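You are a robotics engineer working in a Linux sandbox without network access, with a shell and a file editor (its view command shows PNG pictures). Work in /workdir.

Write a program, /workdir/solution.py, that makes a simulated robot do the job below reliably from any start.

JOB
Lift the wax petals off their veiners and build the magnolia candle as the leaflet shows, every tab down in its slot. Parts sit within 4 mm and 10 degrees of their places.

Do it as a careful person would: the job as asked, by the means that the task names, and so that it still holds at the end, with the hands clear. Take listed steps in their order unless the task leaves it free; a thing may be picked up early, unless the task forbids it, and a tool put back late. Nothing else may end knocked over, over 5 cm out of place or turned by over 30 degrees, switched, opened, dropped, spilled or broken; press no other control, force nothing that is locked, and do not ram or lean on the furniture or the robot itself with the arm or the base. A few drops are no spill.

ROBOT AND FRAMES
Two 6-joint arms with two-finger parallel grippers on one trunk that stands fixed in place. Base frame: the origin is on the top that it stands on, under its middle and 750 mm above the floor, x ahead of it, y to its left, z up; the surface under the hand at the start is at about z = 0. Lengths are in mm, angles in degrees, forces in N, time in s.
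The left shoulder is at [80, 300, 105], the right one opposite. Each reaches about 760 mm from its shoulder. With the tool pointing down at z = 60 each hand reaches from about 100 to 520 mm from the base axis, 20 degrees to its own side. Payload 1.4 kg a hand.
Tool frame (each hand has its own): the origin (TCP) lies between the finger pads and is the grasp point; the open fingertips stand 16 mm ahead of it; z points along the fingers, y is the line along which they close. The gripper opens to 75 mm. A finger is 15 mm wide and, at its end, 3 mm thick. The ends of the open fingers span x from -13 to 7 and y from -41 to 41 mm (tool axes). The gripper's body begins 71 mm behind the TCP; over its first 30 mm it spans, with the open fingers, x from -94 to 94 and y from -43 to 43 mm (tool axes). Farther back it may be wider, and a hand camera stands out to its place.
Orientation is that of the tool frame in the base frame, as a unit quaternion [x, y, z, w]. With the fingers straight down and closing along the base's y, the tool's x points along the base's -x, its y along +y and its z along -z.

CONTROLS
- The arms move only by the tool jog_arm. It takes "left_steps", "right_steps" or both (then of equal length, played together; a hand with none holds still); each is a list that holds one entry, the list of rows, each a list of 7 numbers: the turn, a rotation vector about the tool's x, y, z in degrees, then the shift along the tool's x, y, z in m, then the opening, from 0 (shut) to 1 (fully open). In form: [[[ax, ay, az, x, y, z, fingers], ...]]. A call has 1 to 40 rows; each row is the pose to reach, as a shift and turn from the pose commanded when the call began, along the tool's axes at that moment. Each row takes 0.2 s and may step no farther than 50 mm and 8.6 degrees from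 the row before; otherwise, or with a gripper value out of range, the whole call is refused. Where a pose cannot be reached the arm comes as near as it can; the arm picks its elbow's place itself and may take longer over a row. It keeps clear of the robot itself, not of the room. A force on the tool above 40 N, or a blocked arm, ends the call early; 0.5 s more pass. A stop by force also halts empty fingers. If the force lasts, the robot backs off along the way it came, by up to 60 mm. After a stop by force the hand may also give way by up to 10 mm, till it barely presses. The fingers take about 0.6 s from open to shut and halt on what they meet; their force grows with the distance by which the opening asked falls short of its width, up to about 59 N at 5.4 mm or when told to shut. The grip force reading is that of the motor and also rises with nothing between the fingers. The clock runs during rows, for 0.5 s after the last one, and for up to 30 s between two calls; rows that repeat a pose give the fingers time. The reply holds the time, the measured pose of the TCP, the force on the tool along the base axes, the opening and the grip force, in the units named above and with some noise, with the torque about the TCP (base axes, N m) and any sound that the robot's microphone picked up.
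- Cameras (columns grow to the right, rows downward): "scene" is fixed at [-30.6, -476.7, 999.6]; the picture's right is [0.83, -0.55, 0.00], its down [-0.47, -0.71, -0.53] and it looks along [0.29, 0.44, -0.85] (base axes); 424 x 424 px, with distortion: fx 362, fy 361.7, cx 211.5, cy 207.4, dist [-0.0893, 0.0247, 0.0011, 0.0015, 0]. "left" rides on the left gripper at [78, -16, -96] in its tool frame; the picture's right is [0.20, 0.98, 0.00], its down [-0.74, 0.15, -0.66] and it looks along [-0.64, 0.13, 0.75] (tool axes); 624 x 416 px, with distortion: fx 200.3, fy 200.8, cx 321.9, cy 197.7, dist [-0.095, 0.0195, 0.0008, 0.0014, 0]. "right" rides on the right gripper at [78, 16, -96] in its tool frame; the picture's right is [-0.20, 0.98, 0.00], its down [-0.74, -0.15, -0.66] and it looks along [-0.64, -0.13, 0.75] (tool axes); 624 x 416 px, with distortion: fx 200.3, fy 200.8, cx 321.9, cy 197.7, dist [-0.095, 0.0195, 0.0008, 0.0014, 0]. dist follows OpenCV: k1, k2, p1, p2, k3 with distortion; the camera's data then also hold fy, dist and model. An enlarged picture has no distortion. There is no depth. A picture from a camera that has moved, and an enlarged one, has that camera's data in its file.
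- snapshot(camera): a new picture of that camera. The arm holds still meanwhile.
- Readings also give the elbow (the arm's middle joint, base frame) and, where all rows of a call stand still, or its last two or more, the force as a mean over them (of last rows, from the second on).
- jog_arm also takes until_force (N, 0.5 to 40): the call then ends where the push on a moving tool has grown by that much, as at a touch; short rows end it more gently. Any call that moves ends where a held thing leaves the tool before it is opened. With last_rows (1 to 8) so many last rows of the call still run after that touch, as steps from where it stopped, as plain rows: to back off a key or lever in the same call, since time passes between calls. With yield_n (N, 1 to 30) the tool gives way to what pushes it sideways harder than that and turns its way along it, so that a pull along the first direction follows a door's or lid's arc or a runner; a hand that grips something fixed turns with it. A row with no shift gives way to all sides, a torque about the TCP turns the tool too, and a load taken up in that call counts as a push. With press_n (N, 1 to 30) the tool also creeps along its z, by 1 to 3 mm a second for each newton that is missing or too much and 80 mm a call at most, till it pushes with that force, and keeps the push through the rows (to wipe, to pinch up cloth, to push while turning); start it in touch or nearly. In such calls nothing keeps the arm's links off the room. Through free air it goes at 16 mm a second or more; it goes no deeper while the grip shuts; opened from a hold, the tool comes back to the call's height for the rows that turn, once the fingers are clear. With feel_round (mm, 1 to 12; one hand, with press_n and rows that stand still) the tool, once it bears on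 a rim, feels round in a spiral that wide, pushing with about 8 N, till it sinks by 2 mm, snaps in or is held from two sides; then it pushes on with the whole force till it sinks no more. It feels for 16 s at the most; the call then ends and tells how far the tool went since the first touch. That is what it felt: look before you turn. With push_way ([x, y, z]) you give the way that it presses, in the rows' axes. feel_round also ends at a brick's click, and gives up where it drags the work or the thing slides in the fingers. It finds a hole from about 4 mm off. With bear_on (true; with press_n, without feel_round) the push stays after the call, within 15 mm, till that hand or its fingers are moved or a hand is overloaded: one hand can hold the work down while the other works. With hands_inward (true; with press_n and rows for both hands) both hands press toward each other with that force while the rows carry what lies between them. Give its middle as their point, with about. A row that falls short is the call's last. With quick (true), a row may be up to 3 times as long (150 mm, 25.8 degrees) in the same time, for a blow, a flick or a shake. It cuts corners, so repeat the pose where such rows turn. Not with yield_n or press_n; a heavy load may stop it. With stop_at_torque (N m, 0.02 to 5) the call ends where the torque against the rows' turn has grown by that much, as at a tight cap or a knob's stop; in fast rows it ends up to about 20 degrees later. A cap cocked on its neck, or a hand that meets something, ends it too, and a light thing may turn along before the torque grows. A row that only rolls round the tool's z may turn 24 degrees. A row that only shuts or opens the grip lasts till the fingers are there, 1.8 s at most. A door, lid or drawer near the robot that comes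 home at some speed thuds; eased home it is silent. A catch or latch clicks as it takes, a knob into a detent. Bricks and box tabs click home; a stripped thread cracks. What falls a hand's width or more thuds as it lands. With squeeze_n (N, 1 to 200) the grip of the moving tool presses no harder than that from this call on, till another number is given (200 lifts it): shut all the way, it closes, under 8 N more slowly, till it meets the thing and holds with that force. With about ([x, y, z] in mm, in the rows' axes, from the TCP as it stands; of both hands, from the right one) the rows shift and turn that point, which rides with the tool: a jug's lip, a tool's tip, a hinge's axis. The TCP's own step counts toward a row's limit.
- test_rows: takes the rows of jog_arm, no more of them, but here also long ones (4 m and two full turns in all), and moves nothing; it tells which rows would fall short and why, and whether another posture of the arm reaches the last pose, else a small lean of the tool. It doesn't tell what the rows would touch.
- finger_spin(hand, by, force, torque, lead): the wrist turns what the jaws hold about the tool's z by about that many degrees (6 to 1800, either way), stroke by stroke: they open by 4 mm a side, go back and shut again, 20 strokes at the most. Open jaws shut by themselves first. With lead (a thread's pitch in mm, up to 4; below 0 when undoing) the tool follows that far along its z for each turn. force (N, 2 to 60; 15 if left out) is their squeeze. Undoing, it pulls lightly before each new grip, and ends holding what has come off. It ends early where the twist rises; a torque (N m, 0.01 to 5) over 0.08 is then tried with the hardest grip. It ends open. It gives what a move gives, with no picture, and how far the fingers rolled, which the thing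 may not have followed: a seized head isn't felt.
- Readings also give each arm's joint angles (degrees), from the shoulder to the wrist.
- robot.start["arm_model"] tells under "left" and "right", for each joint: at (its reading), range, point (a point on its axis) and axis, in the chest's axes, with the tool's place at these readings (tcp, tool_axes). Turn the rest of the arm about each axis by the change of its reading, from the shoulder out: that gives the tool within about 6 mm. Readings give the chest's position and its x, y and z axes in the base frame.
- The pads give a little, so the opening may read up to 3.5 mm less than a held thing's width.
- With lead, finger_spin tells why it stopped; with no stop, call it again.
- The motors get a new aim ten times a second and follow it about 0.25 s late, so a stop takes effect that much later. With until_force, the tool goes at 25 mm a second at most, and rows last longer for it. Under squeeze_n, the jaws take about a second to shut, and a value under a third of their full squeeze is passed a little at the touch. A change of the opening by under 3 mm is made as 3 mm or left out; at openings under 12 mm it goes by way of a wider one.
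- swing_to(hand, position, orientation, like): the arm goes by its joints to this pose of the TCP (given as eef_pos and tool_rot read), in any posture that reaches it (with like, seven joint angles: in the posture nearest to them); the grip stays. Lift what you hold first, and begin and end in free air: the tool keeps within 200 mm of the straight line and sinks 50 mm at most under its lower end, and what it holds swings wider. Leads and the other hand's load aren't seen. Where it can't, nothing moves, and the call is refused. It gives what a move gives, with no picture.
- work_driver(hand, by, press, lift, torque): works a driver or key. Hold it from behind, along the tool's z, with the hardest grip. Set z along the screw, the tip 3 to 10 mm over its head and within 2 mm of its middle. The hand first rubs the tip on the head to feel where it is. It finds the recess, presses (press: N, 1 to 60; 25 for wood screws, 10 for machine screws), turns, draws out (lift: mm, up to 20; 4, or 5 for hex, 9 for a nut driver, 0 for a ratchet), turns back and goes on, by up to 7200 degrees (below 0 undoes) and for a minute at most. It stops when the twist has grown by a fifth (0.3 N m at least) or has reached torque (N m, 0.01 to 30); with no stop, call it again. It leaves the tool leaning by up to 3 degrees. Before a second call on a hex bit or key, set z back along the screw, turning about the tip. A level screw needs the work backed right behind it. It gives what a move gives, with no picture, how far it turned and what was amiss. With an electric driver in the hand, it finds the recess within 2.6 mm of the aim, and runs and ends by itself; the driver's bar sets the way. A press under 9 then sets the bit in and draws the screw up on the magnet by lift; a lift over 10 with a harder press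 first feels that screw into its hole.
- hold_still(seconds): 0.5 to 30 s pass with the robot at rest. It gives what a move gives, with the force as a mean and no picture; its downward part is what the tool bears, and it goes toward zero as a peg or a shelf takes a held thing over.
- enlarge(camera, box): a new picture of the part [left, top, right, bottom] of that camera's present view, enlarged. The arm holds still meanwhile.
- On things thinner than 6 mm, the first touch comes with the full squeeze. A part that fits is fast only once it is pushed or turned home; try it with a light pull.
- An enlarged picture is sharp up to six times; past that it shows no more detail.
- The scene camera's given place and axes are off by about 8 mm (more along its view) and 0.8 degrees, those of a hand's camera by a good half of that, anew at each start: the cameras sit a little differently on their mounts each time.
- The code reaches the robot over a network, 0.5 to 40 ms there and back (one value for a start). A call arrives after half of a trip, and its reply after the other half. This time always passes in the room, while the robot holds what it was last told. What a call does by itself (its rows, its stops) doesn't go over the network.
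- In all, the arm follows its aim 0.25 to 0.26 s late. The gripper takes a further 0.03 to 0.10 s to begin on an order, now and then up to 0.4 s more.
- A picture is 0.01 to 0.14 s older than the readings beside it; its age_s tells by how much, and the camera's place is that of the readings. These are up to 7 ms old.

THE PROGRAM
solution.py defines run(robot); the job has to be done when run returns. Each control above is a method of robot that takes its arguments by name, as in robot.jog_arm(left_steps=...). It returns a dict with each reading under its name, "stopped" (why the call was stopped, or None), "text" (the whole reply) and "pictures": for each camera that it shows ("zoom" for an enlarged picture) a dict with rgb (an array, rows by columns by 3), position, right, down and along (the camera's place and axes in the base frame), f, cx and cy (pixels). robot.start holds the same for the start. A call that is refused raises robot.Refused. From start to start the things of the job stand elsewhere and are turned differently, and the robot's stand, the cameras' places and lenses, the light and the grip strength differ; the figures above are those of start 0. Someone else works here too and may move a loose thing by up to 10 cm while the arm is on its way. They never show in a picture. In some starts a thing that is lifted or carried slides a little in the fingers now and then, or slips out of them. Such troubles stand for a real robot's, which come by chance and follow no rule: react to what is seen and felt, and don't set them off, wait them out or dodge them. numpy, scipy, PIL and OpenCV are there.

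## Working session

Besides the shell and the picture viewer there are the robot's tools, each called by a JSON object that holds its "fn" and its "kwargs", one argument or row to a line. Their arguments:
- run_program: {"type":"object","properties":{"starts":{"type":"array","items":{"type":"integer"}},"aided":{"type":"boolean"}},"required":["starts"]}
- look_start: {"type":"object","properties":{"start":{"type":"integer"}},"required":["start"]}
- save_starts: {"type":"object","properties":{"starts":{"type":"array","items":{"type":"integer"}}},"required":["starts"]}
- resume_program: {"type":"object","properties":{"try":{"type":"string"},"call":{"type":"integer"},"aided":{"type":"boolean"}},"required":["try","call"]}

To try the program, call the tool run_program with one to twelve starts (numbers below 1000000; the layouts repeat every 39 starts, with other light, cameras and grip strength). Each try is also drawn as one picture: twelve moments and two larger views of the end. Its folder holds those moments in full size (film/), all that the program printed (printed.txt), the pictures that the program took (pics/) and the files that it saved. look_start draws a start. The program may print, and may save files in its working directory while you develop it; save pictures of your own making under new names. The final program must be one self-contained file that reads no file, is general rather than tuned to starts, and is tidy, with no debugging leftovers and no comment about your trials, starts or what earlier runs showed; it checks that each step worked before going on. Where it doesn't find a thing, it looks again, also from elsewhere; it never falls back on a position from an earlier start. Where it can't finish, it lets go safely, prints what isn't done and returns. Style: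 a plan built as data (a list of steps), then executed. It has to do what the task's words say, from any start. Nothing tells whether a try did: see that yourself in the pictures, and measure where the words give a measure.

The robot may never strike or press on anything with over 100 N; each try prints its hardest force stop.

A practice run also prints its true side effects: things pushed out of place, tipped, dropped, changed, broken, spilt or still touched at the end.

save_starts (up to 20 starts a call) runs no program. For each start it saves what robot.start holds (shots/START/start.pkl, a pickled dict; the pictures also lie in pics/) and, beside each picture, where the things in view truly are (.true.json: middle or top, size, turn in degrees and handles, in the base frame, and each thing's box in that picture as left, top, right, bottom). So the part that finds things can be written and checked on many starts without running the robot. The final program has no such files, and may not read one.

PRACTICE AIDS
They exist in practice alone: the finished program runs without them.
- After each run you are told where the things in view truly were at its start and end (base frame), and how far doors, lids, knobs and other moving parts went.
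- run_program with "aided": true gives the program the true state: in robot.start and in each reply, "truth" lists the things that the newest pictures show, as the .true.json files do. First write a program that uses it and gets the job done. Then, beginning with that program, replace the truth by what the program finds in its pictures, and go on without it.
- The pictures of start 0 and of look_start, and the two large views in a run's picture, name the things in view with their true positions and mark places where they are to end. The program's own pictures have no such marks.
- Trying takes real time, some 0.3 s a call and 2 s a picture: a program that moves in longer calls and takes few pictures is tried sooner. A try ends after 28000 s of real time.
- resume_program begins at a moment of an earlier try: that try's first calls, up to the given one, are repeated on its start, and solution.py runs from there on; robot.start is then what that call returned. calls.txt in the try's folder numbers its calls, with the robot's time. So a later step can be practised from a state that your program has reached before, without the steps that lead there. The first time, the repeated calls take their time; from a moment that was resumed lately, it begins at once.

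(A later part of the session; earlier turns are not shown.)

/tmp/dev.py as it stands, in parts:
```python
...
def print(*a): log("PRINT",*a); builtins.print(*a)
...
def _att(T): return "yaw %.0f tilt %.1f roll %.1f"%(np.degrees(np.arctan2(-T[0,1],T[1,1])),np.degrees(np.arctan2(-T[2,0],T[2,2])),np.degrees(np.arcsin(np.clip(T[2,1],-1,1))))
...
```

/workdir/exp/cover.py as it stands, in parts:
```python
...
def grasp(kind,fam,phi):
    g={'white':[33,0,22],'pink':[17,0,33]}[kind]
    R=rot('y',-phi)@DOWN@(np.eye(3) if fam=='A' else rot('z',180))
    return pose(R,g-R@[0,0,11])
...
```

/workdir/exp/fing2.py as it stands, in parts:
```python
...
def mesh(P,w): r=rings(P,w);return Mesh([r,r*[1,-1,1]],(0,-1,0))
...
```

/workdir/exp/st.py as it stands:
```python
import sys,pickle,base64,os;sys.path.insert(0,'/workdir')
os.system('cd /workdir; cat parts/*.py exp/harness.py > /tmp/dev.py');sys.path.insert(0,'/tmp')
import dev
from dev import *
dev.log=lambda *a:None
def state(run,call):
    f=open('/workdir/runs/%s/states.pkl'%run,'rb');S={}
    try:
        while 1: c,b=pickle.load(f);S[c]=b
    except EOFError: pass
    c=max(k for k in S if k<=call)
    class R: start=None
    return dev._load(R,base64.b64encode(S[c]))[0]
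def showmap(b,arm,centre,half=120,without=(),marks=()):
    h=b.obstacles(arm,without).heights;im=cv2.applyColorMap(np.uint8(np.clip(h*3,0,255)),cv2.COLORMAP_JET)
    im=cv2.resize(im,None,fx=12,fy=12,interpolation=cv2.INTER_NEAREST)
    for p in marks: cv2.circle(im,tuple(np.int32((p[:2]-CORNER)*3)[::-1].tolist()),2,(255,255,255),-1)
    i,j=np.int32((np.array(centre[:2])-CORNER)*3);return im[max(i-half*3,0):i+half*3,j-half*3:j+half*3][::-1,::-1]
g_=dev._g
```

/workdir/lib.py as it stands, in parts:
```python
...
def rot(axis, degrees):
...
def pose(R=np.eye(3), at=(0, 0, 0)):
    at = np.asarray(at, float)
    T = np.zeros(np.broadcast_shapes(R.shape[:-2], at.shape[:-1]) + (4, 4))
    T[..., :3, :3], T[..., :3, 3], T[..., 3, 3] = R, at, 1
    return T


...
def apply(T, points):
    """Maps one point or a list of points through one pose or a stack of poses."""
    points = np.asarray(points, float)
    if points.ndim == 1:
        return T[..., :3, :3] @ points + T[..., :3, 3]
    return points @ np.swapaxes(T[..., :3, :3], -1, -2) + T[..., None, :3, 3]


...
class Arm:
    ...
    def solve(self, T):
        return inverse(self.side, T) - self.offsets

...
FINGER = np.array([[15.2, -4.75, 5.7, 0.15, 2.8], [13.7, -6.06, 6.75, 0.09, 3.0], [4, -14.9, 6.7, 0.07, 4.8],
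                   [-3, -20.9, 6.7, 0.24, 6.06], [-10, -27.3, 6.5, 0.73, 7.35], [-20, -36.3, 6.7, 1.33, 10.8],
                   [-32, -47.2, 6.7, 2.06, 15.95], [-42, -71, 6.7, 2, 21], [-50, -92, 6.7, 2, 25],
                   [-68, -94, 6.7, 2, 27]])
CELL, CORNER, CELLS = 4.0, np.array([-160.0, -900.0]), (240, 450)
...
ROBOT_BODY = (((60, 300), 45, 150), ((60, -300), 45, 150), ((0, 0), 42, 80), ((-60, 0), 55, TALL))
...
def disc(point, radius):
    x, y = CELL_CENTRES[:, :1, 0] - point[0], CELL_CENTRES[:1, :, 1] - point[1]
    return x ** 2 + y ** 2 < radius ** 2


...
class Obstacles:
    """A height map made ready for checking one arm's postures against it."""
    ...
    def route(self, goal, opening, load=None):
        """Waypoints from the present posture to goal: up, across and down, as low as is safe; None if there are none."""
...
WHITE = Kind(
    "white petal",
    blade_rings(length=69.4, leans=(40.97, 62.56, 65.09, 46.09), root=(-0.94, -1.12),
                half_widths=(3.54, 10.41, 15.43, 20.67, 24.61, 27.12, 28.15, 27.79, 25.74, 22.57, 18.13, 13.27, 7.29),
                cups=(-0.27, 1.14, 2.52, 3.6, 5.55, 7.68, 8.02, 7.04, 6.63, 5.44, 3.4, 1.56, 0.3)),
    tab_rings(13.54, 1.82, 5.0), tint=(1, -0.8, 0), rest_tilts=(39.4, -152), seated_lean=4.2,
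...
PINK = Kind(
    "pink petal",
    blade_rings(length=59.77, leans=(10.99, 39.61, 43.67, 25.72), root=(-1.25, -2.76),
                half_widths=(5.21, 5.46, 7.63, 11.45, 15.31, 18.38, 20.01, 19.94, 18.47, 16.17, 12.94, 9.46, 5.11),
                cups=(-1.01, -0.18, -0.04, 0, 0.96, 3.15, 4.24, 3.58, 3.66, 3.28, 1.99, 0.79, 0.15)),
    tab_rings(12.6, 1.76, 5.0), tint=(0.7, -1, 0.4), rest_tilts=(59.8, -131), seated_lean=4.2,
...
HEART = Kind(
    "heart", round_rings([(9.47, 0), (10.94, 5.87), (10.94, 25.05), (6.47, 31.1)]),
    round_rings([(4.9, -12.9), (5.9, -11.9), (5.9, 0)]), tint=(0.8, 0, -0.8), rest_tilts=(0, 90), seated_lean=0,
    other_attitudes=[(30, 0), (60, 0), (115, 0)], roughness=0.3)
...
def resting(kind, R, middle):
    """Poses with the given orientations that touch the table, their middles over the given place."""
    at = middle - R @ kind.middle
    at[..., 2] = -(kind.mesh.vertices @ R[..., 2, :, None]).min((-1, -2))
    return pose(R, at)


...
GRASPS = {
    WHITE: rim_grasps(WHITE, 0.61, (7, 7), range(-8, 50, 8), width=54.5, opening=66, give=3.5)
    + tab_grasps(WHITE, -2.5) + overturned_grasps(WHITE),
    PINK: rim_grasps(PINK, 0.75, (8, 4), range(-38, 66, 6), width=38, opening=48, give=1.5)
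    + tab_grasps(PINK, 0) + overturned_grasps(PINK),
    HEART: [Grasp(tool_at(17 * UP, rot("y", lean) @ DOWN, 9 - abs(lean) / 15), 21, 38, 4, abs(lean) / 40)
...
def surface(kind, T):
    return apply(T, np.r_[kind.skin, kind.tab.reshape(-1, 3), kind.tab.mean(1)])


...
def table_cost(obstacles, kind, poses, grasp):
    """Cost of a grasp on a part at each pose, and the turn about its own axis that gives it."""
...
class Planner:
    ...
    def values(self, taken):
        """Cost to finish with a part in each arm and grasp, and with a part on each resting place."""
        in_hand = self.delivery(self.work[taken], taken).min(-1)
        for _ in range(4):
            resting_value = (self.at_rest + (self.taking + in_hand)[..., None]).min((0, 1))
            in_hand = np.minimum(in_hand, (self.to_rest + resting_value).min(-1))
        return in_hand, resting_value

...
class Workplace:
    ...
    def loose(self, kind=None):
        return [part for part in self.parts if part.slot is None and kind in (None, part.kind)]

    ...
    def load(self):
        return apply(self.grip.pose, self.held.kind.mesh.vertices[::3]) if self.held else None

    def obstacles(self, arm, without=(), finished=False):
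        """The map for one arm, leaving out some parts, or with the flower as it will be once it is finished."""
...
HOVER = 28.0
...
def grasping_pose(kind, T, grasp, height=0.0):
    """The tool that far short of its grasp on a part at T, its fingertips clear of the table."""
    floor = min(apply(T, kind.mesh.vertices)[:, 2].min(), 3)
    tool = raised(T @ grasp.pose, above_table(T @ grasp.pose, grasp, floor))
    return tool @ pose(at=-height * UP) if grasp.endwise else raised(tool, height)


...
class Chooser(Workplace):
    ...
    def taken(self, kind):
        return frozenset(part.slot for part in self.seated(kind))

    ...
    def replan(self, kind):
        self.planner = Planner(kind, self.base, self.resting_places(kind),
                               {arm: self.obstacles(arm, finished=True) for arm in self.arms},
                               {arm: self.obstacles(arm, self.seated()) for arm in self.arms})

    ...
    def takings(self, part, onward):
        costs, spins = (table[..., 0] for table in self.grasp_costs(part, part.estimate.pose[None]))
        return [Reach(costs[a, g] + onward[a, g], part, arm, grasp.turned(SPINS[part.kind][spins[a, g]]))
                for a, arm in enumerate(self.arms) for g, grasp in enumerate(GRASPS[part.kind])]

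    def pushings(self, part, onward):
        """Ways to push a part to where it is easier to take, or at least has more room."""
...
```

```bash
cd /workdir && grep -n "identify -> \[ *4[0-9][0-9].* -[45][0-9][0-9]\|inspect -> right pink" runs/039_start19/log.txt | cut -c1-220 | head -20; cat > exp/q11.py <<'E'
from st import *
import time
b=state('039_start19',651)
P=builtins.print
part=b.loose(PINK)[0];P(part.estimate.pose.round(2),part.middle,dev._att(part.estimate.pose),PINK.rest_tilts)
t=time.time();b.replan(PINK);P(time.time()-t)
onward=b.planner.taking+np.minimum(b.planner.values(b.taken(PINK))[0],400)
P(onward.round(1))
R=[r for r in b.takings(part,onward)+b.pushings(part,onward) if r.cost<np.inf];P(time.time()-t)
for r in sorted(R,key=lambda r:r.cost)[:25]:
    T=[grasping_pose(PINK,part.estimate.pose,r.grasp,h) for h in (HOVER,0)]
    if r.stroke is not None: T.append(pose(at=r.stroke)@T[-1])
    q=r.arm.solve(np.array(T));route=b.obstacles(r.arm).route(q[0],r.grasp.opening)
    P(r.arm.name,"%.1f"%r.cost,g_(r.grasp.pose)[:20],r.stroke if r.stroke is None else r.stroke.round(),q[1].round(),"route",route is not None)
arm=[a for a in b.arms if a.name=='right'][0]
cv2.imwrite('/workdir/v/m.png',showmap(b,arm,part.middle,160,[part],surface(PINK,part.estimate.pose)))
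E
cd exp && python3 q11.py
```

```text
42:[124 221s]  identify -> [ 473.31 -462.86    4.73] pink petal 0.84 [ 504.71 -458.31    5.45] yaw -170 tilt 59.4 roll -0.1
47:[132 236s]  inspect -> right pink petal True 0.83 [ 103.81 -129.89   14.26] yaw 50 tilt 63.2 roll 1.1 low 3.34 true [120.0, -111.0, 2.0] yaw 51.0 tilt 59
48:[134 239s]  inspect -> right pink petal True 0.82 [224.48  31.98  12.51] yaw 87 tilt 59.9 roll 1.5 low 4.56 true [224.0, 57.0, 2.0] yaw 87.0 tilt 59
49:[137 245s]  inspect -> right pink petal True 0.80 [ 311.35 -256.81    9.52] yaw -6 tilt 46.5 roll -0.0 low -0.42 true [337.0, -251.0, 9.0] yaw -5.0 tilt 46
51:[142 253s]    identify -> [ 454.53 -534.47    4.73] pink petal 0.88 [ 484.12 -547.59    2.04] yaw -20 tilt -118.2 roll 0.1
52:[142 253s]  inspect -> right pink petal False 0.03 [ 450.04 -518.15    8.06] yaw 86 tilt 59.9 roll 0.0 low 0.21 true [470.0, -527.0, 9.0] yaw 161.0 tilt 119
53:[145 260s]  inspect -> right pink petal True 0.85 [  67.79 -426.75   11.55] yaw -22 tilt 59.6 roll -0.1 low 3.64 true [96.0, -429.0, 2.0] yaw -22.0 tilt 59
54:[147 264s]  inspect -> right pink petal True 0.82 [ 484.63 -545.41    3.4 ] yaw -20 tilt -118.0 roll -0.2 low 0.60 true [470.0, -527.0, 9.0] yaw 161.0 tilt 119
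333:[511 784s]  inspect -> right pink petal True 0.84 [122.49  31.65  16.26] yaw 59 tilt 62.7 roll 1.2 low 5.82 true [131.0, 53.0, 2.0] yaw 60.0 tilt 59
441:[666 1010s]  inspect -> right pink petal True 0.77 [ 519.1  -553.67    5.07] yaw -10 tilt -117.3 roll -0.8 low 2.36 true [504.0, -536.0, 9.0] yaw 171.0 tilt 119
448:[686 1048s]  inspect -> right pink petal True 0.81 [ 545.96 -561.24    2.88] yaw 7 tilt -116.5 roll -0.5 low 0.42 true [532.0, -551.0, 9.0] yaw -172.0 tilt 119
455:[704 1076s]  inspect -> right pink petal True 0.80 [ 561.65 -563.64   11.25] yaw 15 tilt -133.5 roll -1.3 low 0.55 true [547.0, -557.0, 10.0] yaw -164.0 tilt 132
462:[721 1104s]  inspect -> right pink petal True 0.80 [ 563.16 -573.13   11.67] yaw 15 tilt -133.0 roll -0.9 low 1.38 true [549.0, -566.0, 10.0] yaw -164.0 tilt 132
469:[741 1141s]  inspect -> right pink petal True 0.82 [ 597.98 -585.1    13.88] yaw 21 tilt -136.5 roll -0.7 low 1.69 true [584.0, -579.0, 10.0] yaw -159.0 tilt 132
476:[761 1175s]  inspect -> right pink petal True 0.82 [ 608.33 -590.16   12.38] yaw 23 tilt -135.1 roll 0.1 low 1.31 true [595.0, -585.0, 10.0] yaw -157.0 tilt 132
486:[776 1208s]  inspect -> right pink petal True 0.70 [ 607.41 -593.89    8.36] yaw 22 tilt -130.2 roll 0.5 low -0.40 true [595.0, -585.0, 10.0] yaw -157.0 tilt 132
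493:[797 1246s]  inspect -> right pink petal True 0.80 [ 633.54 -578.48    9.  ] yaw 36 tilt -131.5 roll -0.4 low -0.37 true [623.0, -578.0, 10.0] yaw -143.0 tilt 132
500:[822 1293s]  inspect -> right pink petal True 0.81 [ 644.85 -577.48   10.51] yaw 41 tilt -131.7 roll 0.8 low 0.92 true [635.0, -578.0, 10.0] yaw -139.0 tilt 132
507:[844 1336s]  inspect -> right pink petal True 0.87 [ 651.27 -566.79    2.39] yaw 55 tilt -117.0 roll 1.5 low -0.39 true [646.0, -570.0, 9.0] yaw -124.0 tilt 119
519:[868 1386s]  inspect -> right pink petal True 0.82 [ 652.22 -571.66    2.98] yaw 54 tilt -116.9 roll 1.4 low 0.28 true [648.0, -571.0, 9.0] yaw -125.0 tilt 119
[[  -0.44    0.34   -0.83  484.63]
 [   0.16    0.94    0.3  -545.41]
 [   0.88   -0.     -0.47    3.4 ]
 [   0.      0.      0.      1.  ]] [ 460.04 -536.54    7.54] yaw -20 tilt -118.0 roll -0.2 (59.8, -131)
3.5590713024139404
[[  1.4   1.4   1.4   1.4   1.4   1.4   1.3   1.8   1.2   1.2   1.1   1.2   1.4   1.8  11.2   3.1   4.    2.8   4.    2.8   4.    2.8   4.    2.8   4.    2.8   4.    2.8   4.1   2.9   5.1   4.1
    5.    5.9   5.3   5.9   5.9   5.3   6.1   7.1   5.2   6.4   7.    7.4   7.    7.3   6.3   6. ]
 [  9.   10.2   9.2  10.3   9.2  16.7   9.5 401.5   9.5 401.  401.  401.  401.  401.1   1.5   3.4   1.5   2.8   1.5   2.8   1.6   2.8   2.8   2.8   2.8   2.8   2.8   2.8   2.9   2.9   5.8   4.1
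    4.8   5.1   4.5   4.9   6.2   4.5   5.9   6.1   4.1   5.9   7.3   7.2   7.7   7.    5.6   6.4]]
4.331400632858276
right 16.5 B phi -118 side 0 at [ 40. -23.   0.] [-23.  35.  83.  62.  -1. -80.] route True
right 16.5 B phi -118 side 0 at [46.  0.  0.] [-27.  36.  81.  63.  -1. -83.] route True
right 16.7 A phi -98 side -3 at [ 23. -40.   0.] [-31.  23. 103.  34.  -0.  62.] route True
right 16.7 B phi -118 side 0 at [40. 23.  0.] [-29.  41.  73.  66.  -1. -86.] route True
right 16.7 B phi -118 side 0 at [ -0. -46.   0.] [-18.  43.  69.  67.  -1. -75.] route True
right 16.7 B phi -98 side -3 at [76.  0.  0.] [-27.  22. 103.  33.  -2. -54.] route True
right 16.7 B phi -98 side -3 at [ 66. -38.   0.] [-23.  21. 105.  33.  -3. -50.] route True
right 16.8 B phi -98 side -3 at [ -0. -67.   0.] [-18.  25. 101.  33.  -5. -76.] route True
right 16.8 B phi -98 side -3 at [ 38. -66.   0.] [-20.  23. 101.  34.  -4. -47.] route True
right 16.8 B phi -98 side -3 at [66. 38.  0.] [-29.  26.  97.  35.  -1. -56.] route True
right 16.8 B phi -98 side -3 at [-58. -34.   0.] [-23.  38.  77.  44.  -3. -20.] route True
right 16.8 B phi -98 side -3 at [-19. -32.   0.] [-22.  35.  83.  41.  -3. -19.] route True
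right 16.8 B phi -98 side -3 at [-34. -58.   0.] [-22.  35.  83.  41.  -3. -19.] route True
right 16.9 B phi -98 side -3 at [-32. -19.   0.] [-23.  38.  77.  44.  -3. -20.] route True
right 16.9 B phi -98 side -3 at [23. 40.  0.] [-30.  31.  90.  38.  -1. -57.] route True
right 16.9 B phi -98 side -3 at [38. 66.  0.] [-30.  31.  90.  38.  -1. -57.] route True
right 17.0 B phi -98 side -3 at [ 0. 46.  0.] [-29.  36.  83.  41.  -1. -55.] route True
right 17.1 B phi -98 side -3 at [-76.   0.   0.] [-21.  42.  71.  45.  -4. -49.] route True
right 17.1 B phi -98 side -3 at [-23.  40.   0.] [-27.  39.  76.  43.  -2. -54.] route True
right 17.1 B phi -98 side -3 at [ 0. 76.  0.] [-29.  36.  83.  41.  -1. -55.] route True
right 17.2 B phi -98 side -3 at [-46.   0.   0.] [-21.  42.  71.  45.  -4. -49.] route True
right 17.3 B phi -98 side -3 at [-40.  23.   0.] [-24.  41.  76.  42.  -3. -81.] route True
right 17.6 B phi -98 side -3 at [-66.  38.   0.] [-24.  41.  76.  42.  -3. -81.] route True
right 18.0 B phi -98 side -3 at [-38.  66.   0.] [-27.  39.  76.  43.  -2. -54.] route True
```

View /workdir/v/m.png

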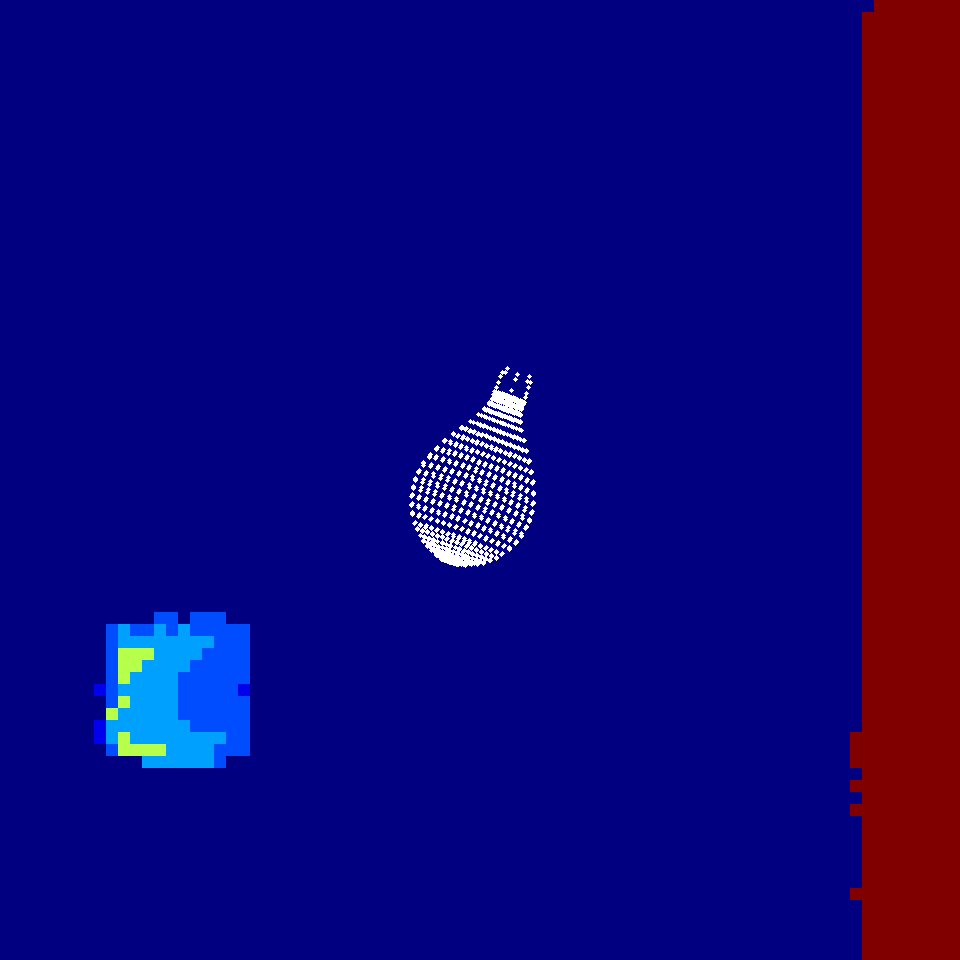

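```bash
cd /workdir && cat parts/d_shapes* parts/f_finding*
```

```text
# ---------------------------------------------------------------- shapes

class Mesh:
    """Closed tubes, each given as a stack of rings. Its tint is the colour mix in which it stands out."""

    def __init__(self, tubes, tint=(0, 0, 0), roughness=0.12):
        self.tint, self.roughness, faces, first = np.array(tint, float), roughness, [], 0
        self.vertices = np.concatenate([rings.reshape(-1, 3) for rings in tubes])
        for rings in tubes:
            index = first + np.arange(rings[..., 0].size).reshape(rings.shape[:2])
            turned, j = np.roll(index, -1, 1), np.arange(rings.shape[1] // 2 - 1)
            walls = np.stack([index[:-1], turned[:-1], turned[1:], index[1:]], -1).reshape(-1, 4)
            cap = np.c_[j, j + 1, -2 - j, -1 - j]
            quads = np.r_[walls, index[0][cap][:, ::-1], index[-1][cap]]
            triangles = np.r_[quads[:, :3], quads[:, [0, 2, 3]]]
            outward = np.linalg.det(self.vertices[triangles]).sum() > 0
            faces.append(triangles if outward else triangles[:, ::-1])
            first += index.size
        self.faces = np.concatenate(faces)
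        a, b, c = self.vertices[self.faces.T]
        self.normals = np.cross(b - a, c - a)
        self.levels = (self.normals * a).sum(1)
        self.edges = np.stack([self.faces, np.roll(self.faces, -1, 1)], -1).reshape(-1, 2)
        pairs = np.lexsort(np.sort(self.edges, 1).T).reshape(-1, 2)
        self.neighbours = np.zeros(len(self.edges), int)
        self.neighbours[pairs] = pairs[:, ::-1] // 3

    def facing(self, eye):
        return self.normals @ eye > self.levels

    def outline(self, eye):
        """Points of the outline seen from eye, its directions there, and the tint of each."""
        front = self.facing(eye)
        start, end = self.vertices[self.edges[np.repeat(front, 3) & ~front[self.neighbours]].T]
        seen_length = np.cumsum(norm(np.cross(end - start, unit(start - eye))))
        share = np.interp(np.arange(0.7, seen_length[-1], OUTLINE_STEP), np.r_[0, seen_length],
                          np.arange(len(start) + 1))
        k = share.astype(int)
        way = (end - start)[k]
        return start[k] + (share - k)[:, None] * way, unit(way), np.tile(self.tint, (len(k), 1))


def round_rings(profile, sides=24):
    circle = rot("z", np.arange(sides) * 360 / sides)[:, :, 0]
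    return np.array([radius * circle + height * UP for radius, height in profile])


def box_rings(sections):
    """Rings from sections given as x from, x to, y from, y to, z."""
    return np.array([[[a, c, z], [b, c, z], [b, d, z], [a, d, z]] for a, b, c, d, z in sections], float)


OUTLINE_STEP = 1.5
BLADE_KNOTS = np.array([0, .07, .15, .25, .35, .45, .55, .65, .75, .83, .9, .95, .985, 1])
BLADE_RINGS = np.r_[0, .035, .07, .11, np.arange(.15, .86, .05), .88, .91, .935, .955, .972, .985, .995]


def blade_rings(length, leans, root, half_widths, cups, across=9):
    """A blade that rises from its root along z and leans toward x, its rims cupped inward."""
    along = np.linspace(0, 1, 201)
    lean = np.radians(CubicSpline(np.linspace(0, 1, len(leans)), leans)(along))
    heading = np.c_[np.sin(lean), 0 * lean, np.cos(lean)]
    spine = [root[0], 0, root[1]] + (np.cumsum(heading, 0) - (heading + heading[0]) / 2) * length / 200
    pick = np.round(BLADE_RINGS * 200).astype(int)
    inward = np.cross(heading[pick], [0, 1, 0])[:, None]
    width, cup = (CubicSpline(-np.sqrt(1 - BLADE_KNOTS), np.r_[values, 0])(-np.sqrt(1 - BLADE_RINGS))[:, None, None]
                  for values in (half_widths, cups))
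    v = np.linspace(-1, 1, across)[:, None]
    middle = spine[pick, None] + inward * cup * v ** 2 + width * v * [0, 1, 0]
    return np.concatenate([middle + 1.45 * inward, (middle - 1.45 * inward)[:, ::-1]], 1)


def tab_rings(length, half_thickness, half_width):
    x, y = half_thickness, half_width
    return box_rings([(-x, x, 1 - y, y - 1, -length), (-x, x, -y, y, 2 - length),
                      (-x, x, -y, y, -length / 2), (-x, x, -y, y, 0)])


@dataclass(eq=False, repr=False)
class Kind:
    """A sort of part. Its origin is at the top of its tab, and z points up when it is seated."""
    name: str
    body: np.ndarray
    tab: np.ndarray
    tint: tuple
    rest_tilts: tuple           # how it tilts about y on the table, as a rule and when it is overturned
    other_attitudes: list       # (tilt, roll) in which it may be found where something props it
    seated_lean: float          # how far it leans outward in its slot
    roughness: float = 0.12     # how far its real outline strays from this model

    def __post_init__(self):
        self.mesh = Mesh([self.body, self.tab], self.tint, self.roughness)
        self.crown = Mesh([self.body], self.tint, self.roughness)
        self.whole = [(self.mesh, np.eye(4))]
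        self.middle = (self.body.max((0, 1)) + self.body.min((0, 1))) / 2
        self.inner = (self.body[:, ::3] + self.body.mean(1, keepdims=True)).reshape(-1, 3) / 2
        self.foot = self.tab[0].mean(0)
        rings = np.concatenate([np.linspace(a, b, int(norm(b - a).max() / 4) + 1, endpoint=False)
                                for a, b in zip(self.body, self.body[1:])] + [self.body[-1:]])
        self.skin = np.r_[rings, (rings + np.roll(rings, 1, 1)) / 2].reshape(-1, 3)
        R = rot("y", self.rest_tilts[0])
        self.usual_height = R[2] @ self.middle - (self.mesh.vertices @ R[2]).min()


WHITE = Kind(
    "white petal",
    blade_rings(length=69.4, leans=(40.97, 62.56, 65.09, 46.09), root=(-0.94, -1.12),
                half_widths=(3.54, 10.41, 15.43, 20.67, 24.61, 27.12, 28.15, 27.79, 25.74, 22.57, 18.13, 13.27, 7.29),
                cups=(-0.27, 1.14, 2.52, 3.6, 5.55, 7.68, 8.02, 7.04, 6.63, 5.44, 3.4, 1.56, 0.3)),
    tab_rings(13.54, 1.82, 5.0), tint=(1, -0.8, 0), rest_tilts=(39.4, -152), seated_lean=4.2,
    other_attitudes=[(2, 0), (20, 0), (55, 0), (30, -30), (30, 30), (-130, 0), (-170, 0), (-150, -30), (-150, 30)])
PINK = Kind(
    "pink petal",
    blade_rings(length=59.77, leans=(10.99, 39.61, 43.67, 25.72), root=(-1.25, -2.76),
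                half_widths=(5.21, 5.46, 7.63, 11.45, 15.31, 18.38, 20.01, 19.94, 18.47, 16.17, 12.94, 9.46, 5.11),
                cups=(-1.01, -0.18, -0.04, 0, 0.96, 3.15, 4.24, 3.58, 3.66, 3.28, 1.99, 0.79, 0.15)),
    tab_rings(12.6, 1.76, 5.0), tint=(0.7, -1, 0.4), rest_tilts=(59.8, -131), seated_lean=4.2,
    other_attitudes=[(2, 0), (40, 0), (75, 0), (50, -30), (50, 30), (-110, 0), (-150, 0), (-130, -30), (-130, 30)])
HEART = Kind(
    "heart", round_rings([(9.47, 0), (10.94, 5.87), (10.94, 25.05), (6.47, 31.1)]),
    round_rings([(4.9, -12.9), (5.9, -11.9), (5.9, 0)]), tint=(0.8, 0, -0.8), rest_tilts=(0, 90), seated_lean=0,
    other_attitudes=[(30, 0), (60, 0), (115, 0)], roughness=0.3)

OUTER_SLOTS = [pose(rot("z", a), rot("z", a) @ [32, 0, 28]) for a in range(36, 360, 72)]
INNER_SLOTS = [pose(rot("z", a), rot("z", a) @ [18, 0, 36]) for a in range(0, 360, 72)]
FIFTHS = pose(rot("z", np.arange(0, 360, 72)))
CENTRE_HOLE = pose(at=(0, 0, 36))
SLOT_HALF_SIZE, CHAMFER = np.array([2.22, 5.32, 0]), 1.22


class FlowerBase(Mesh):
    """The base, known by the mouths of its slots and the rims of its lower tier and its dish."""

    def __init__(self):
        super().__init__([round_rings([(62, 0), (62, 12), (40, 13), (39, 27), (24, 27), (23, 35)])])
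        mouth = [(n, u) for n in ([1, 0, 0], [-1, 0, 0]) for u in (-.7, -.35, 0, .35, .7)]
        mouth += [(n, u) for n in ([0, 1, 0], [0, -1, 0]) for u in (-.4, .4)]
        normals = np.array([n for n, _ in mouth], float)
        points = SLOT_HALF_SIZE * (normals + np.cross(UP, normals) * [[u] for _, u in mouth]) - CHAMFER * UP
        slots = np.array(OUTER_SLOTS + INNER_SLOTS)
        self.mouths = apply(slots, points).reshape(-1, 3)
        self.mouth_normals = (normals @ slots[:, :3, :3].transpose(0, 2, 1)).reshape(-1, 3)

    def outline(self, eye):
        sight, out = unit(eye - self.mouths), rot("z", np.arange(0, 360, 4))[:, :, 0]
        clear = ((UP - self.mouth_normals) * sight).sum(1) > 0.42
        edges = [(self.mouths, self.mouth_normals, clear, (0, -0.6, 0))]
        for radius, height, fillet, tint in ((40.12, 28, 1.3, (0, 1, -1)), (62, 14, 2.2, (-1, 1.5, -1))):
            centres = out * (radius - fillet) + (height - fillet) * UP
            sight = unit(eye - centres)
            lean = (sight * out).sum(1, keepdims=True)
            sign = 1 if radius < 50 else -1
            edges.append((centres + fillet * unit(out * sight[:, 2:] - lean * UP), out, lean[:, 0] < -0.05,
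                          sign * np.array(tint)))
        edges.append((out * 40.12 + 14 * UP, out, out @ eye - 40.12 > 0.1 * norm(eye), (0, 1, -1)))
        return (np.concatenate([points[seen] for points, _, seen, _ in edges]),
                np.concatenate([np.cross(UP, normals[seen]) for _, normals, seen, _ in edges]),
                np.concatenate([np.tile(tint, (seen.sum(), 1)) for _, _, seen, tint in edges]))


BASE = FlowerBase()


def finger_mesh(width, sections=FINGER):
    rings = np.array([[[a, c, z], [b - 0.7, c, z], [b, c + 0.7, z], [b, d - 0.7, z], [b - 0.7, d, z], [a, d, z]]
                      for z, a, b, c, d in sections]) + [0, width / 2, 0]
    return Mesh([rings, rings * [1, -1, 1]], (0, -1, 0))


# ---------------------------------------------------------------- finding things

TABLE_COLOUR = np.array([0.85, 1, 0.85], np.float32)
BASE_BODY = [(BASE, np.eye(4))]
BASE_MIDDLE = np.array([0, 0, 30.0])


def white_balance(picture):
    """Gains that give the green table its usual colour in this camera."""
    colours = picture.rgb.reshape(-1, 3) + np.float32(1)
    ratios = colours / colours[:, 1:2]
    green = (ratios[:, 0] < 0.94) & (ratios[:, 2] < 0.96) & (colours[:, 1] > 50)
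    return TABLE_COLOUR / np.median(ratios[green], 0) if green.mean() > 0.03 else picture.arm.balance


def chroma(picture, blur=0.7):
    """Log ratios of red and blue to green, zero on the table, and the brightness of green."""
    colours = cv2.GaussianBlur(picture.rgb * picture.arm.balance, (0, 0), blur)
    red, green, blue = np.moveaxis(np.log(colours / TABLE_COLOUR + 2), -1, 0)
    return red - green, blue - green, colours[..., 1]


def pixels_per_mm(picture, point):
    return picture.focal[0] / max(apply(inv(picture.camera), point)[2], 20)


def wide_view(arm):
    picture = Picture(arm, arm.robot.snapshot(camera=arm.name)["pictures"][arm.name])
    arm.balance = white_balance(picture)
    return picture


def close_view(arm, points, border):
    """An enlarged picture of these points and of border mm round them."""
    lens, points = Picture(arm, arm.lens), np.reshape(points, (-1, 3))
    uv = np.clip(lens.project(points), 0, lens.size)
    half = np.ptp(uv, axis=0) / 2 + border * pixels_per_mm(lens, points.mean(0))
    half = np.clip((half / lens.size).max(), 0.085, 0.5) * lens.size
    corner = np.clip((uv.min(0) + uv.max(0)) / 2 - half, 0, lens.size - 2 * half)
    reply = arm.robot.enlarge(camera=arm.name, box=[int(v) for v in np.r_[corner, corner + 2 * half]])
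    return Picture(arm, reply["pictures"]["zoom"])


def bare_table(picture):
    """Pixels that surely show the table; crumbs of wax on it don't count."""
    red, blue, green = chroma(picture, 1.2)
    bare = cv2.medianBlur(np.uint8((np.hypot(red, blue) < 0.1) & (green > 25) & (cover_of(picture) > 1000)), 5)
    crumb, doubt = (cv2.getStructuringElement(cv2.MORPH_ELLIPSE, (2 * round(mm * picture.focal[0]) + 1,) * 2)
                    for mm in (3.5 / picture.camera[2, 3], 0.007))
    return cv2.erode(cv2.morphologyEx(bare, cv2.MORPH_CLOSE, crumb), doubt)


def match(picture, image, poses, probes, reach, step):
    """Slides each pose over the table to where its probes, (pixels, weights), score best in the image."""
    steps = np.arange(-reach, reach + 0.1, step)
    shifts, middle = grid(steps, steps, [0]), poses[:, :3, 3].mean(0)
    slide = (picture.project(middle + shifts) - picture.project(middle))[:, None]
    image = cv2.GaussianBlur(image.astype(np.float32), (0, 0), 0.6 * step * pixels_per_mm(picture, middle))
    scores = np.array([sample(image, uv + slide) @ weights for uv, weights in probes])
    return pose(at=shifts[scores.argmax(1)]) @ poses, scores.max(1)


def lime_spots(picture):
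    """Places on the table where a patch of the base's colour and size shows, the likeliest first."""
    red, blue, green = chroma(picture)
    lime = cv2.morphologyEx(np.uint8((blue < -0.13) & (red < 0.12) & (green > 35)), cv2.MORPH_CLOSE, np.ones((5, 5)))
    spots = []
    for contour in cv2.findContours(lime, cv2.RETR_EXTERNAL, cv2.CHAIN_APPROX_NONE)[0]:
        if len(contour) > 30:
            rim = picture.at_height(cv2.convexHull(contour), 25)
            (x, y), radius = cv2.minEnclosingCircle(np.float32(rim[:, :2]))
            area = cv2.contourArea(np.float32(rim[:, :2]))
            if 30 < radius < 62 and area > 1800 and 100 < x < 650 and abs(y) < 550:
                spots.append((abs(radius - 43) / 10 - area / (np.pi * radius ** 2) * 3, x, y))
    return [np.array([x, y, BASE_MIDDLE[2]]) for _, x, y in sorted(spots)]


def find_base(picture, spot):
    """The base's pose, as an arm that may not be calibrated yet sees it near the given spot."""
    ring = lambda radius, height, first: rot("z", np.arange(first, 360, 72))[:, :, 0] * radius + height * UP
    dark = np.concatenate([ring(32, 27, 36), ring(18, 35, 0), ring(0, 35, 0), ring(52, 14, 0), ring(52, 14, 36)])
    bright = np.concatenate([ring(32, 28, 0), ring(32, 28, 14), ring(32, 28, 58), ring(20, 36, 36), ring(11, 36, 0)])
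    lime = (picture.rgb * picture.arm.balance) @ np.float32([0, 1, -1])
    lime = np.clip(lime / np.percentile(lime, 98), 0.3, 0.8)
    yaw, nearer = grid(np.arange(-36, 36, 6), np.arange(-0.12, 0.13, 0.06)).T
    poses = pose(rot("z", yaw), spot - BASE_MIDDLE + nearer[:, None] * (picture.camera[:3, 3] - spot))
    weights = np.r_[-np.ones(len(dark)), np.ones(len(bright))]
    probes = [(uv, weights) for uv in picture.project(apply(poses, np.r_[dark, bright]))]
    poses, scores = match(picture, lime, poses, probes, 40, 2.5)
    cover = cover_of(picture)
    fits = [track(picture, BASE_BODY, guess(poses[k], 5, 15, BASE_MIDDLE), cover, (3, 2.5, 2, 1.5, 1, 0.6, 0.6))
            for k in np.argsort(-scores)[:3]]
    return max(fits, key=lambda fit: fit.score)


def find_fingers(picture):
    """Where the fingers really are in a picture of them."""
    body, cover = [(finger_mesh(picture.width, FINGER[:7]), np.eye(4))], picture.depths([])
    return track(picture, body, guess(picture.arm.tool(picture.q), 0.5, 3), cover, (5, 4, 3, 2, 1.2, 0.6, 0.6))


class Sighting:
    """A fit of the base or of the fingers, kept as the camera saw it."""

    def __init__(self, picture, fit, of_base):
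        self.picture, self.seen, self.of_base = picture, inv(picture.camera) @ fit.pose, of_base
        cov = fit.loosened(0.25, 0.8).cov if of_base else fit.loosened(0.5, 0.1).cov
        self.whitening = np.linalg.cholesky(np.linalg.inv(cov)).T

    def error(self, base):
        picture = self.picture
        error = inv(picture.camera @ self.seen) @ (base if self.of_base else picture.arm.tool(picture.q))
        fifths = np.round(heading(error) / 72)
        error = self.whitening @ to_twist(error @ pose(rot("z", -72 * fifths)))
        return error / (1 + error @ error / 40) ** 0.25


def calibrate(arms, sightings, base):
    """Fits the joints' offsets and the cameras' mounts to the sightings; returns the base's pose."""
    sizes = np.tile(np.r_[np.full(6, 2.0), np.radians([0.5] * 3), 3, 3, 8], len(arms))

    def placed(x):
        for arm, values in zip(arms, (x[3:] * sizes).reshape(-1, 12)):
            arm.offsets, arm.mount_error = values[:6], values[6:]
        return pose(rot("z", x[2]), [x[0], x[1], 0])

    def residuals(x):
        T = placed(x)
        return np.concatenate([x[3:]] + [sighting.error(T) for sighting in sightings])

    present = np.concatenate([np.r_[arm.offsets, arm.mount_error] for arm in arms]) / sizes
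    return placed(least_squares(residuals, np.r_[base[:2, 3], heading(base), present], ftol=1e-4, max_nfev=25).x)


def colour_masks(picture):
    """Pixels of each kind's colour. A white petal may blush at its root and fade to cream at its tip."""
    red, blue, green = chroma(picture)
    lit = green > 55
    pink = lit & (red > 0.41) & (blue > 0.17)
    return {WHITE: (green > 85) & (red + blue > 0.36) & (blue > 0.07) & ~pink, PINK: pink,
            HEART: lit & (red > 0.22) & (blue < -0.42)}


def likeness(picture, kind):
    """How well each pixel suits the kind, from 0 to 1."""
    red, blue, green = chroma(picture)
    if kind is HEART:
        return np.clip((red - blue - 0.55) / 0.3, 0, 1)
    if kind is PINK:
        return np.clip((red + blue - 0.3) / 0.3, 0, 1)
    pale = np.clip((red - 0.05) / 0.1, 0, 1) * np.clip((blue + 0.08) / 0.06, 0, 1) * np.clip((green - 65) / 30, 0, 1)
    rosy, bright = (red + blue - 0.33) / 0.04, (green / np.median(green) - 1.55) / 0.35
    return pale * (0.6 + 0.4 * np.clip(np.maximum(rosy, bright), 0, 1))


def colour_spots(picture):
    """(kind, place on the table) of every patch that may be a part."""
    spots = []
    for kind, mask in colour_masks(picture).items():
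        room = cv2.distanceTransform(cv2.morphologyEx(np.uint8(mask), cv2.MORPH_CLOSE, np.ones((3, 3))), cv2.DIST_L2, 3)
        for _ in range(25):
            _, radius, _, uv = cv2.minMaxLoc(room)
            if radius < 1.9:
                break
            place = picture.at_height(uv, kind.usual_height)[0]
            scale = pixels_per_mm(picture, place)
            cv2.circle(room, uv, int(max(radius * 1.5, 30 * scale)), 0, -1)
            if 4 < radius / scale < 45 and -60 < place[0] < 720 and abs(place[1]) < 800:
                spots.append((kind, place))
    return spots


def resting(kind, R, middle):
    """Poses with the given orientations that touch the table, their middles over the given place."""
    at = middle - R @ kind.middle
    at[..., 2] = -(kind.mesh.vertices @ R[..., 2, :, None]).min((-1, -2))
    return pose(R, at)


def refit(kind, start, pictures, covers, reaches):
    """Carries an estimate through the pictures in turn, allowing for the arm's error between them."""
    scores = []
    for picture, cover in zip(pictures, covers):
        prior = start.loosened(0.4, 1.2, kind.middle) if scores else start
        start = track(picture, kind.whole, prior, cover, reaches)
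        scores.append(start.score)
    return Estimate(start.pose, start.cov, np.mean(scores))


def rough_poses(kind, attitudes, place, picture, floor):
    """Poses near a place in these attitudes, one for every turn, and how well each suits the picture's colours."""
    eye = picture.camera[:3, 3]
    R = np.concatenate([rot("z", np.arange(0, 360, 15 if tilt or kind is not HEART else 360)) @ rot("x", roll)
                        @ rot("y", tilt) for tilt, roll in attitudes])
    poses, probes = raised(resting(kind, R, place), floor), []
    poses[:, :2, 3] += np.outer((apply(poses, kind.middle)[:, 2] - place[2]) / (eye[2] - place[2]), eye[:2] - place[:2])
    for T in poses:
        points, ways, _ = kind.mesh.outline(apply(inv(T), eye))
        uv, normals, depth = outline_in_picture(picture, inv(picture.camera) @ T, points[::3], ways[::3])
        normals *= 2.2 * picture.focal[0] / depth[:, None]
        probes.append((np.r_[uv - normals, uv + normals], np.repeat([1, -0.8], len(uv)) / (len(uv) + 20)))
    return match(picture, likeness(picture, kind), poses, probes, 27, 3)


def find_part(kind, place, pictures, others, floor):
    """The pose of a part that lies near a place, about floor mm over the table, as the last picture shows it."""
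    covers, colour = [cover_of(picture, others) for picture in pictures], likeness(pictures[-1], kind)
    usual, overturned = ([(tilt, 0)] for tilt in kind.rest_tilts)
    best = Estimate(np.eye(4), np.eye(6))
    # Attitudes, how far off they may be in degrees and mm, how many to try, and the fit that makes them needless.
    for attitudes, degrees, mm, tries, enough in ((usual, 1.5, 2.5, 3, 1), (overturned, 4, 3, 3, 1),
                                                  (kind.other_attitudes, 12, 6, 12, 0.8)):
        if best.score > enough:
            break
        poses, scores = rough_poses(kind, attitudes, place, pictures[0], floor)
        to_beat = best.score + 0.02 * (attitudes is not usual)
        for _ in range(tries):
            T = poses[scores.argmax()]
            start = guess(T, [degrees + floor / 3] * 2 + [12], [8, 8, mm + floor / 3], kind.middle)
            fit = refit(kind, start, pictures, covers, (5, 4, 3, 2, 1.2, 0.7, 0.7))
            fit.score *= np.clip(pictures[-1].lookup(colour, apply(fit.pose, kind.inner)).mean() / 0.5, 0, 1)
            best = fit if fit.score > max(best.score, to_beat) else best
            scores[np.trace(poses[:, :3, :3] @ T[:3, :3].T, axis1=1, axis2=2) > 2.75] = -9
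            if best.score > 0.8 or scores.max() < 0:
                break
    return best
```

```bash
cd /workdir && cat > exp/q12.py <<'E'
from st import *
P=builtins.print
def side(kind,tilt,grasps=(),sc=7):
    T=resting(kind,rot("y",tilt),np.zeros(3))
    im=np.full((420,760,3),255,np.uint8)
    f=lambda p:np.int32(np.c_[380+sc*p[:,0],380-sc*p[:,2]])
    cv2.line(im,(0,380),(760,380),(0,0,0),1)
    V=apply(T,kind.mesh.vertices)
    for (u,v),y in zip(f(V),V[:,1]): cv2.circle(im,(int(u),int(v)),1,(200,0,int(min(abs(y)*12,255))),-1)
    for g in grasps:
        tool=grasping_pose(kind,T,g)
        pts=np.r_[np.c_[FINGER[:5,1],0*FINGER[:5,0],FINGER[:5,0]],np.c_[FINGER[:5,2],0*FINGER[:5,0],FINGER[:5,0]][::-1]]
        cv2.polylines(im,[f(apply(tool,pts))],True,(0,150,0),1)
    cv2.putText(im,"%s %s"%(kind.name,tilt),(10,20),0,0.6,(0,0,0))
    return im
ims=[[side(PINK,-118,GRASPS[PINK][-6:]),side(PINK,-131,GRASPS[PINK][-6:])],[side(WHITE,-152,GRASPS[WHITE][-6:]),side(PINK,59.8,[])]]
cv2.imwrite('/workdir/v/m.png',np.vstack([np.hstack(r) for r in ims]))
for kind in (WHITE,PINK):
    t=np.arange(-180,180,2.);V=kind.mesh.vertices;com=kind.skin.mean(0)
    h=[(rot("y",a)[2]@com-(V@rot("y",a)[2]).min()) for a in t]
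    P(kind.name,[(a,round(x,2)) for a,x in zip(t,h) if -170<a<-100][::2])
E
cd exp && python3 q12.py
```

```text
white petal [(np.float64(-168.0), np.float64(11.2)), (np.float64(-164.0), np.float64(9.79)), (np.float64(-160.0), np.float64(8.71)), (np.float64(-156.0), np.float64(8.48)), (np.float64(-152.0), np.float64(8.34)), (np.float64(-148.0), np.float64(8.24)), (np.float64(-144.0), np.float64(8.27)), (np.float64(-140.0), np.float64(8.29)), (np.float64(-136.0), np.float64(8.79)), (np.float64(-132.0), np.float64(10.28)), (np.float64(-128.0), np.float64(11.81)), (np.float64(-124.0), np.float64(13.41)), (np.float64(-120.0), np.float64(15.27)), (np.float64(-116.0), np.float64(17.3)), (np.float64(-112.0), np.float64(19.25)), (np.float64(-108.0), np.float64(21.1)), (np.float64(-104.0), np.float64(22.85))]
pink petal [(np.float64(-168.0), np.float64(17.36)), (np.float64(-164.0), np.float64(15.97)), (np.float64(-160.0), np.float64(14.5)), (np.float64(-156.0), np.float64(12.96)), (np.float64(-152.0), np.float64(11.35)), (np.float64(-148.0), np.float64(9.69)), (np.float64(-144.0), np.float64(7.99)), (np.float64(-140.0), np.float64(6.47)), (np.float64(-136.0), np.float64(5.44)), (np.float64(-132.0), np.float64(5.38)), (np.float64(-128.0), np.float64(5.43)), (np.float64(-124.0), np.float64(5.59)), (np.float64(-120.0), np.float64(5.73)), (np.float64(-116.0), np.float64(6.53)), (np.float64(-112.0), np.float64(8.28)), (np.float64(-108.0), np.float64(10.18)), (np.float64(-104.0), np.float64(12.18))]
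```

View /workdir/v/m.png

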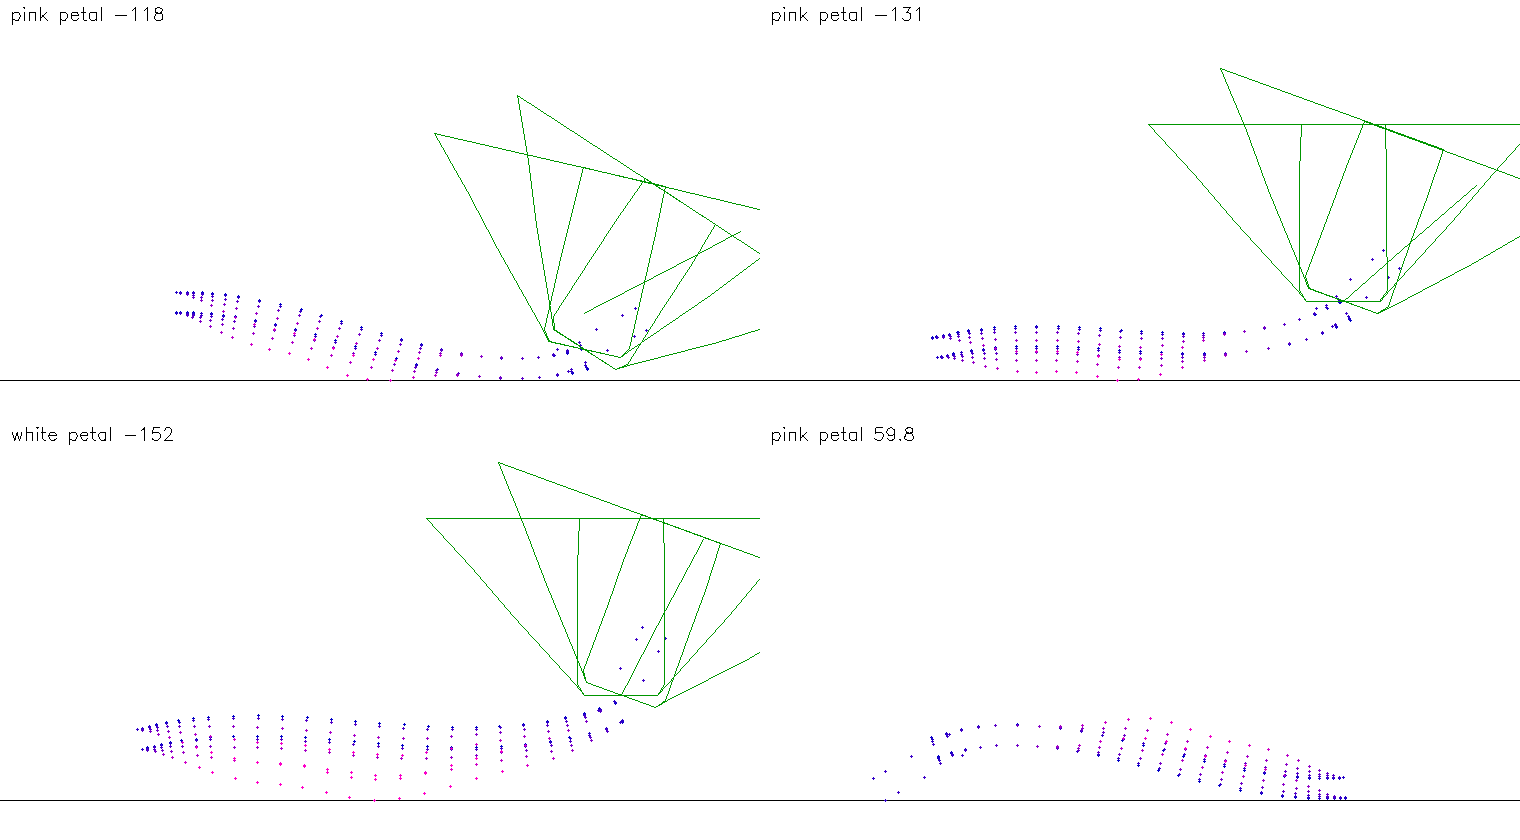

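```bash
cd /workdir && cat > exp/q13.py <<'E'
from st import *
P=builtins.print
b=state('039_start19',651)
arm=[a for a in b.arms if a.name=='left'][0];arm.offsets=np.zeros(6)
h=np.zeros(CELLS,np.float32)
for foot,radius,height in ROBOT_BODY: h[disc(foot,radius)]=height
O=Obstacles(arm,h)
for kind,tilt in ((PINK,59.8),(PINK,-118),(PINK,-131),(WHITE,39.4),(WHITE,-152),(WHITE,-141),(HEART,0),(HEART,90)):
    row=[]
    for d in (120,160,200,250,300,350,400,450,480,510,540,570,600,630):
        R=rot("z",np.arange(0,360,10))@rot("y",tilt)
        poses=resting(kind,R,np.array([60+d,300,0.]))
        c=np.array([table_cost(O,kind,poses,g)[0]+g.cost for g in GRASPS[kind]]).min(0)
        row.append("%3d"%(100*(c<8).mean()))
    P("%-12s %6.0f"%(kind.name,tilt),*row)
E
cd exp && python3 q13.py; python3 - <<'E'
import json,glob,numpy as np
R=[]
for f in sorted(glob.glob('/workdir/shots/*/*scene*.true.json')+glob.glob('/workdir/shots/*/pics/*scene*.true.json')):
    d=json.load(open(f));d=d if isinstance(d,list) else d.get('things',d)
    for t in d:
        if 'petal' in t['name'] and 'veiner' not in t['name'] or 'heart' in t['name']:
            c=t.get('centre');R.append(min(np.hypot(c[0]-60,abs(c[1])-300),999))
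print(len(R),np.percentile(R,[0,1,5,50,90,95,99,100]))
E
```

```text
pink petal       60 100 100 100 100 100 100 100 100 100 100 100  94  61  25
pink petal     -118  69  86  91 100 100  86  69  63  52  41  41  36  25  13
pink petal     -131  80  88 100 100 100 100 100  63  63  41  41  36  30  25
white petal      39 100 100 100 100 100 100 100 100 100 100 100  88  66  36
white petal    -152  80  86 100 100 100 100 100  63  63  41  36  30  19  13
white petal    -141  69  88  91 100 100  91  69  63  52  41  41  36  25  19
heart             0 100 100 100 100 100 100 100 100 100 100 100 100 100 100
heart            90  86  88 100 100  86  75  69  63  63  58  58  52  47  36
218 [111.44954015 121.96612852 137.14581291 320.21379993 468.39055957
 486.71562499 518.4524791  526.41048622]
```

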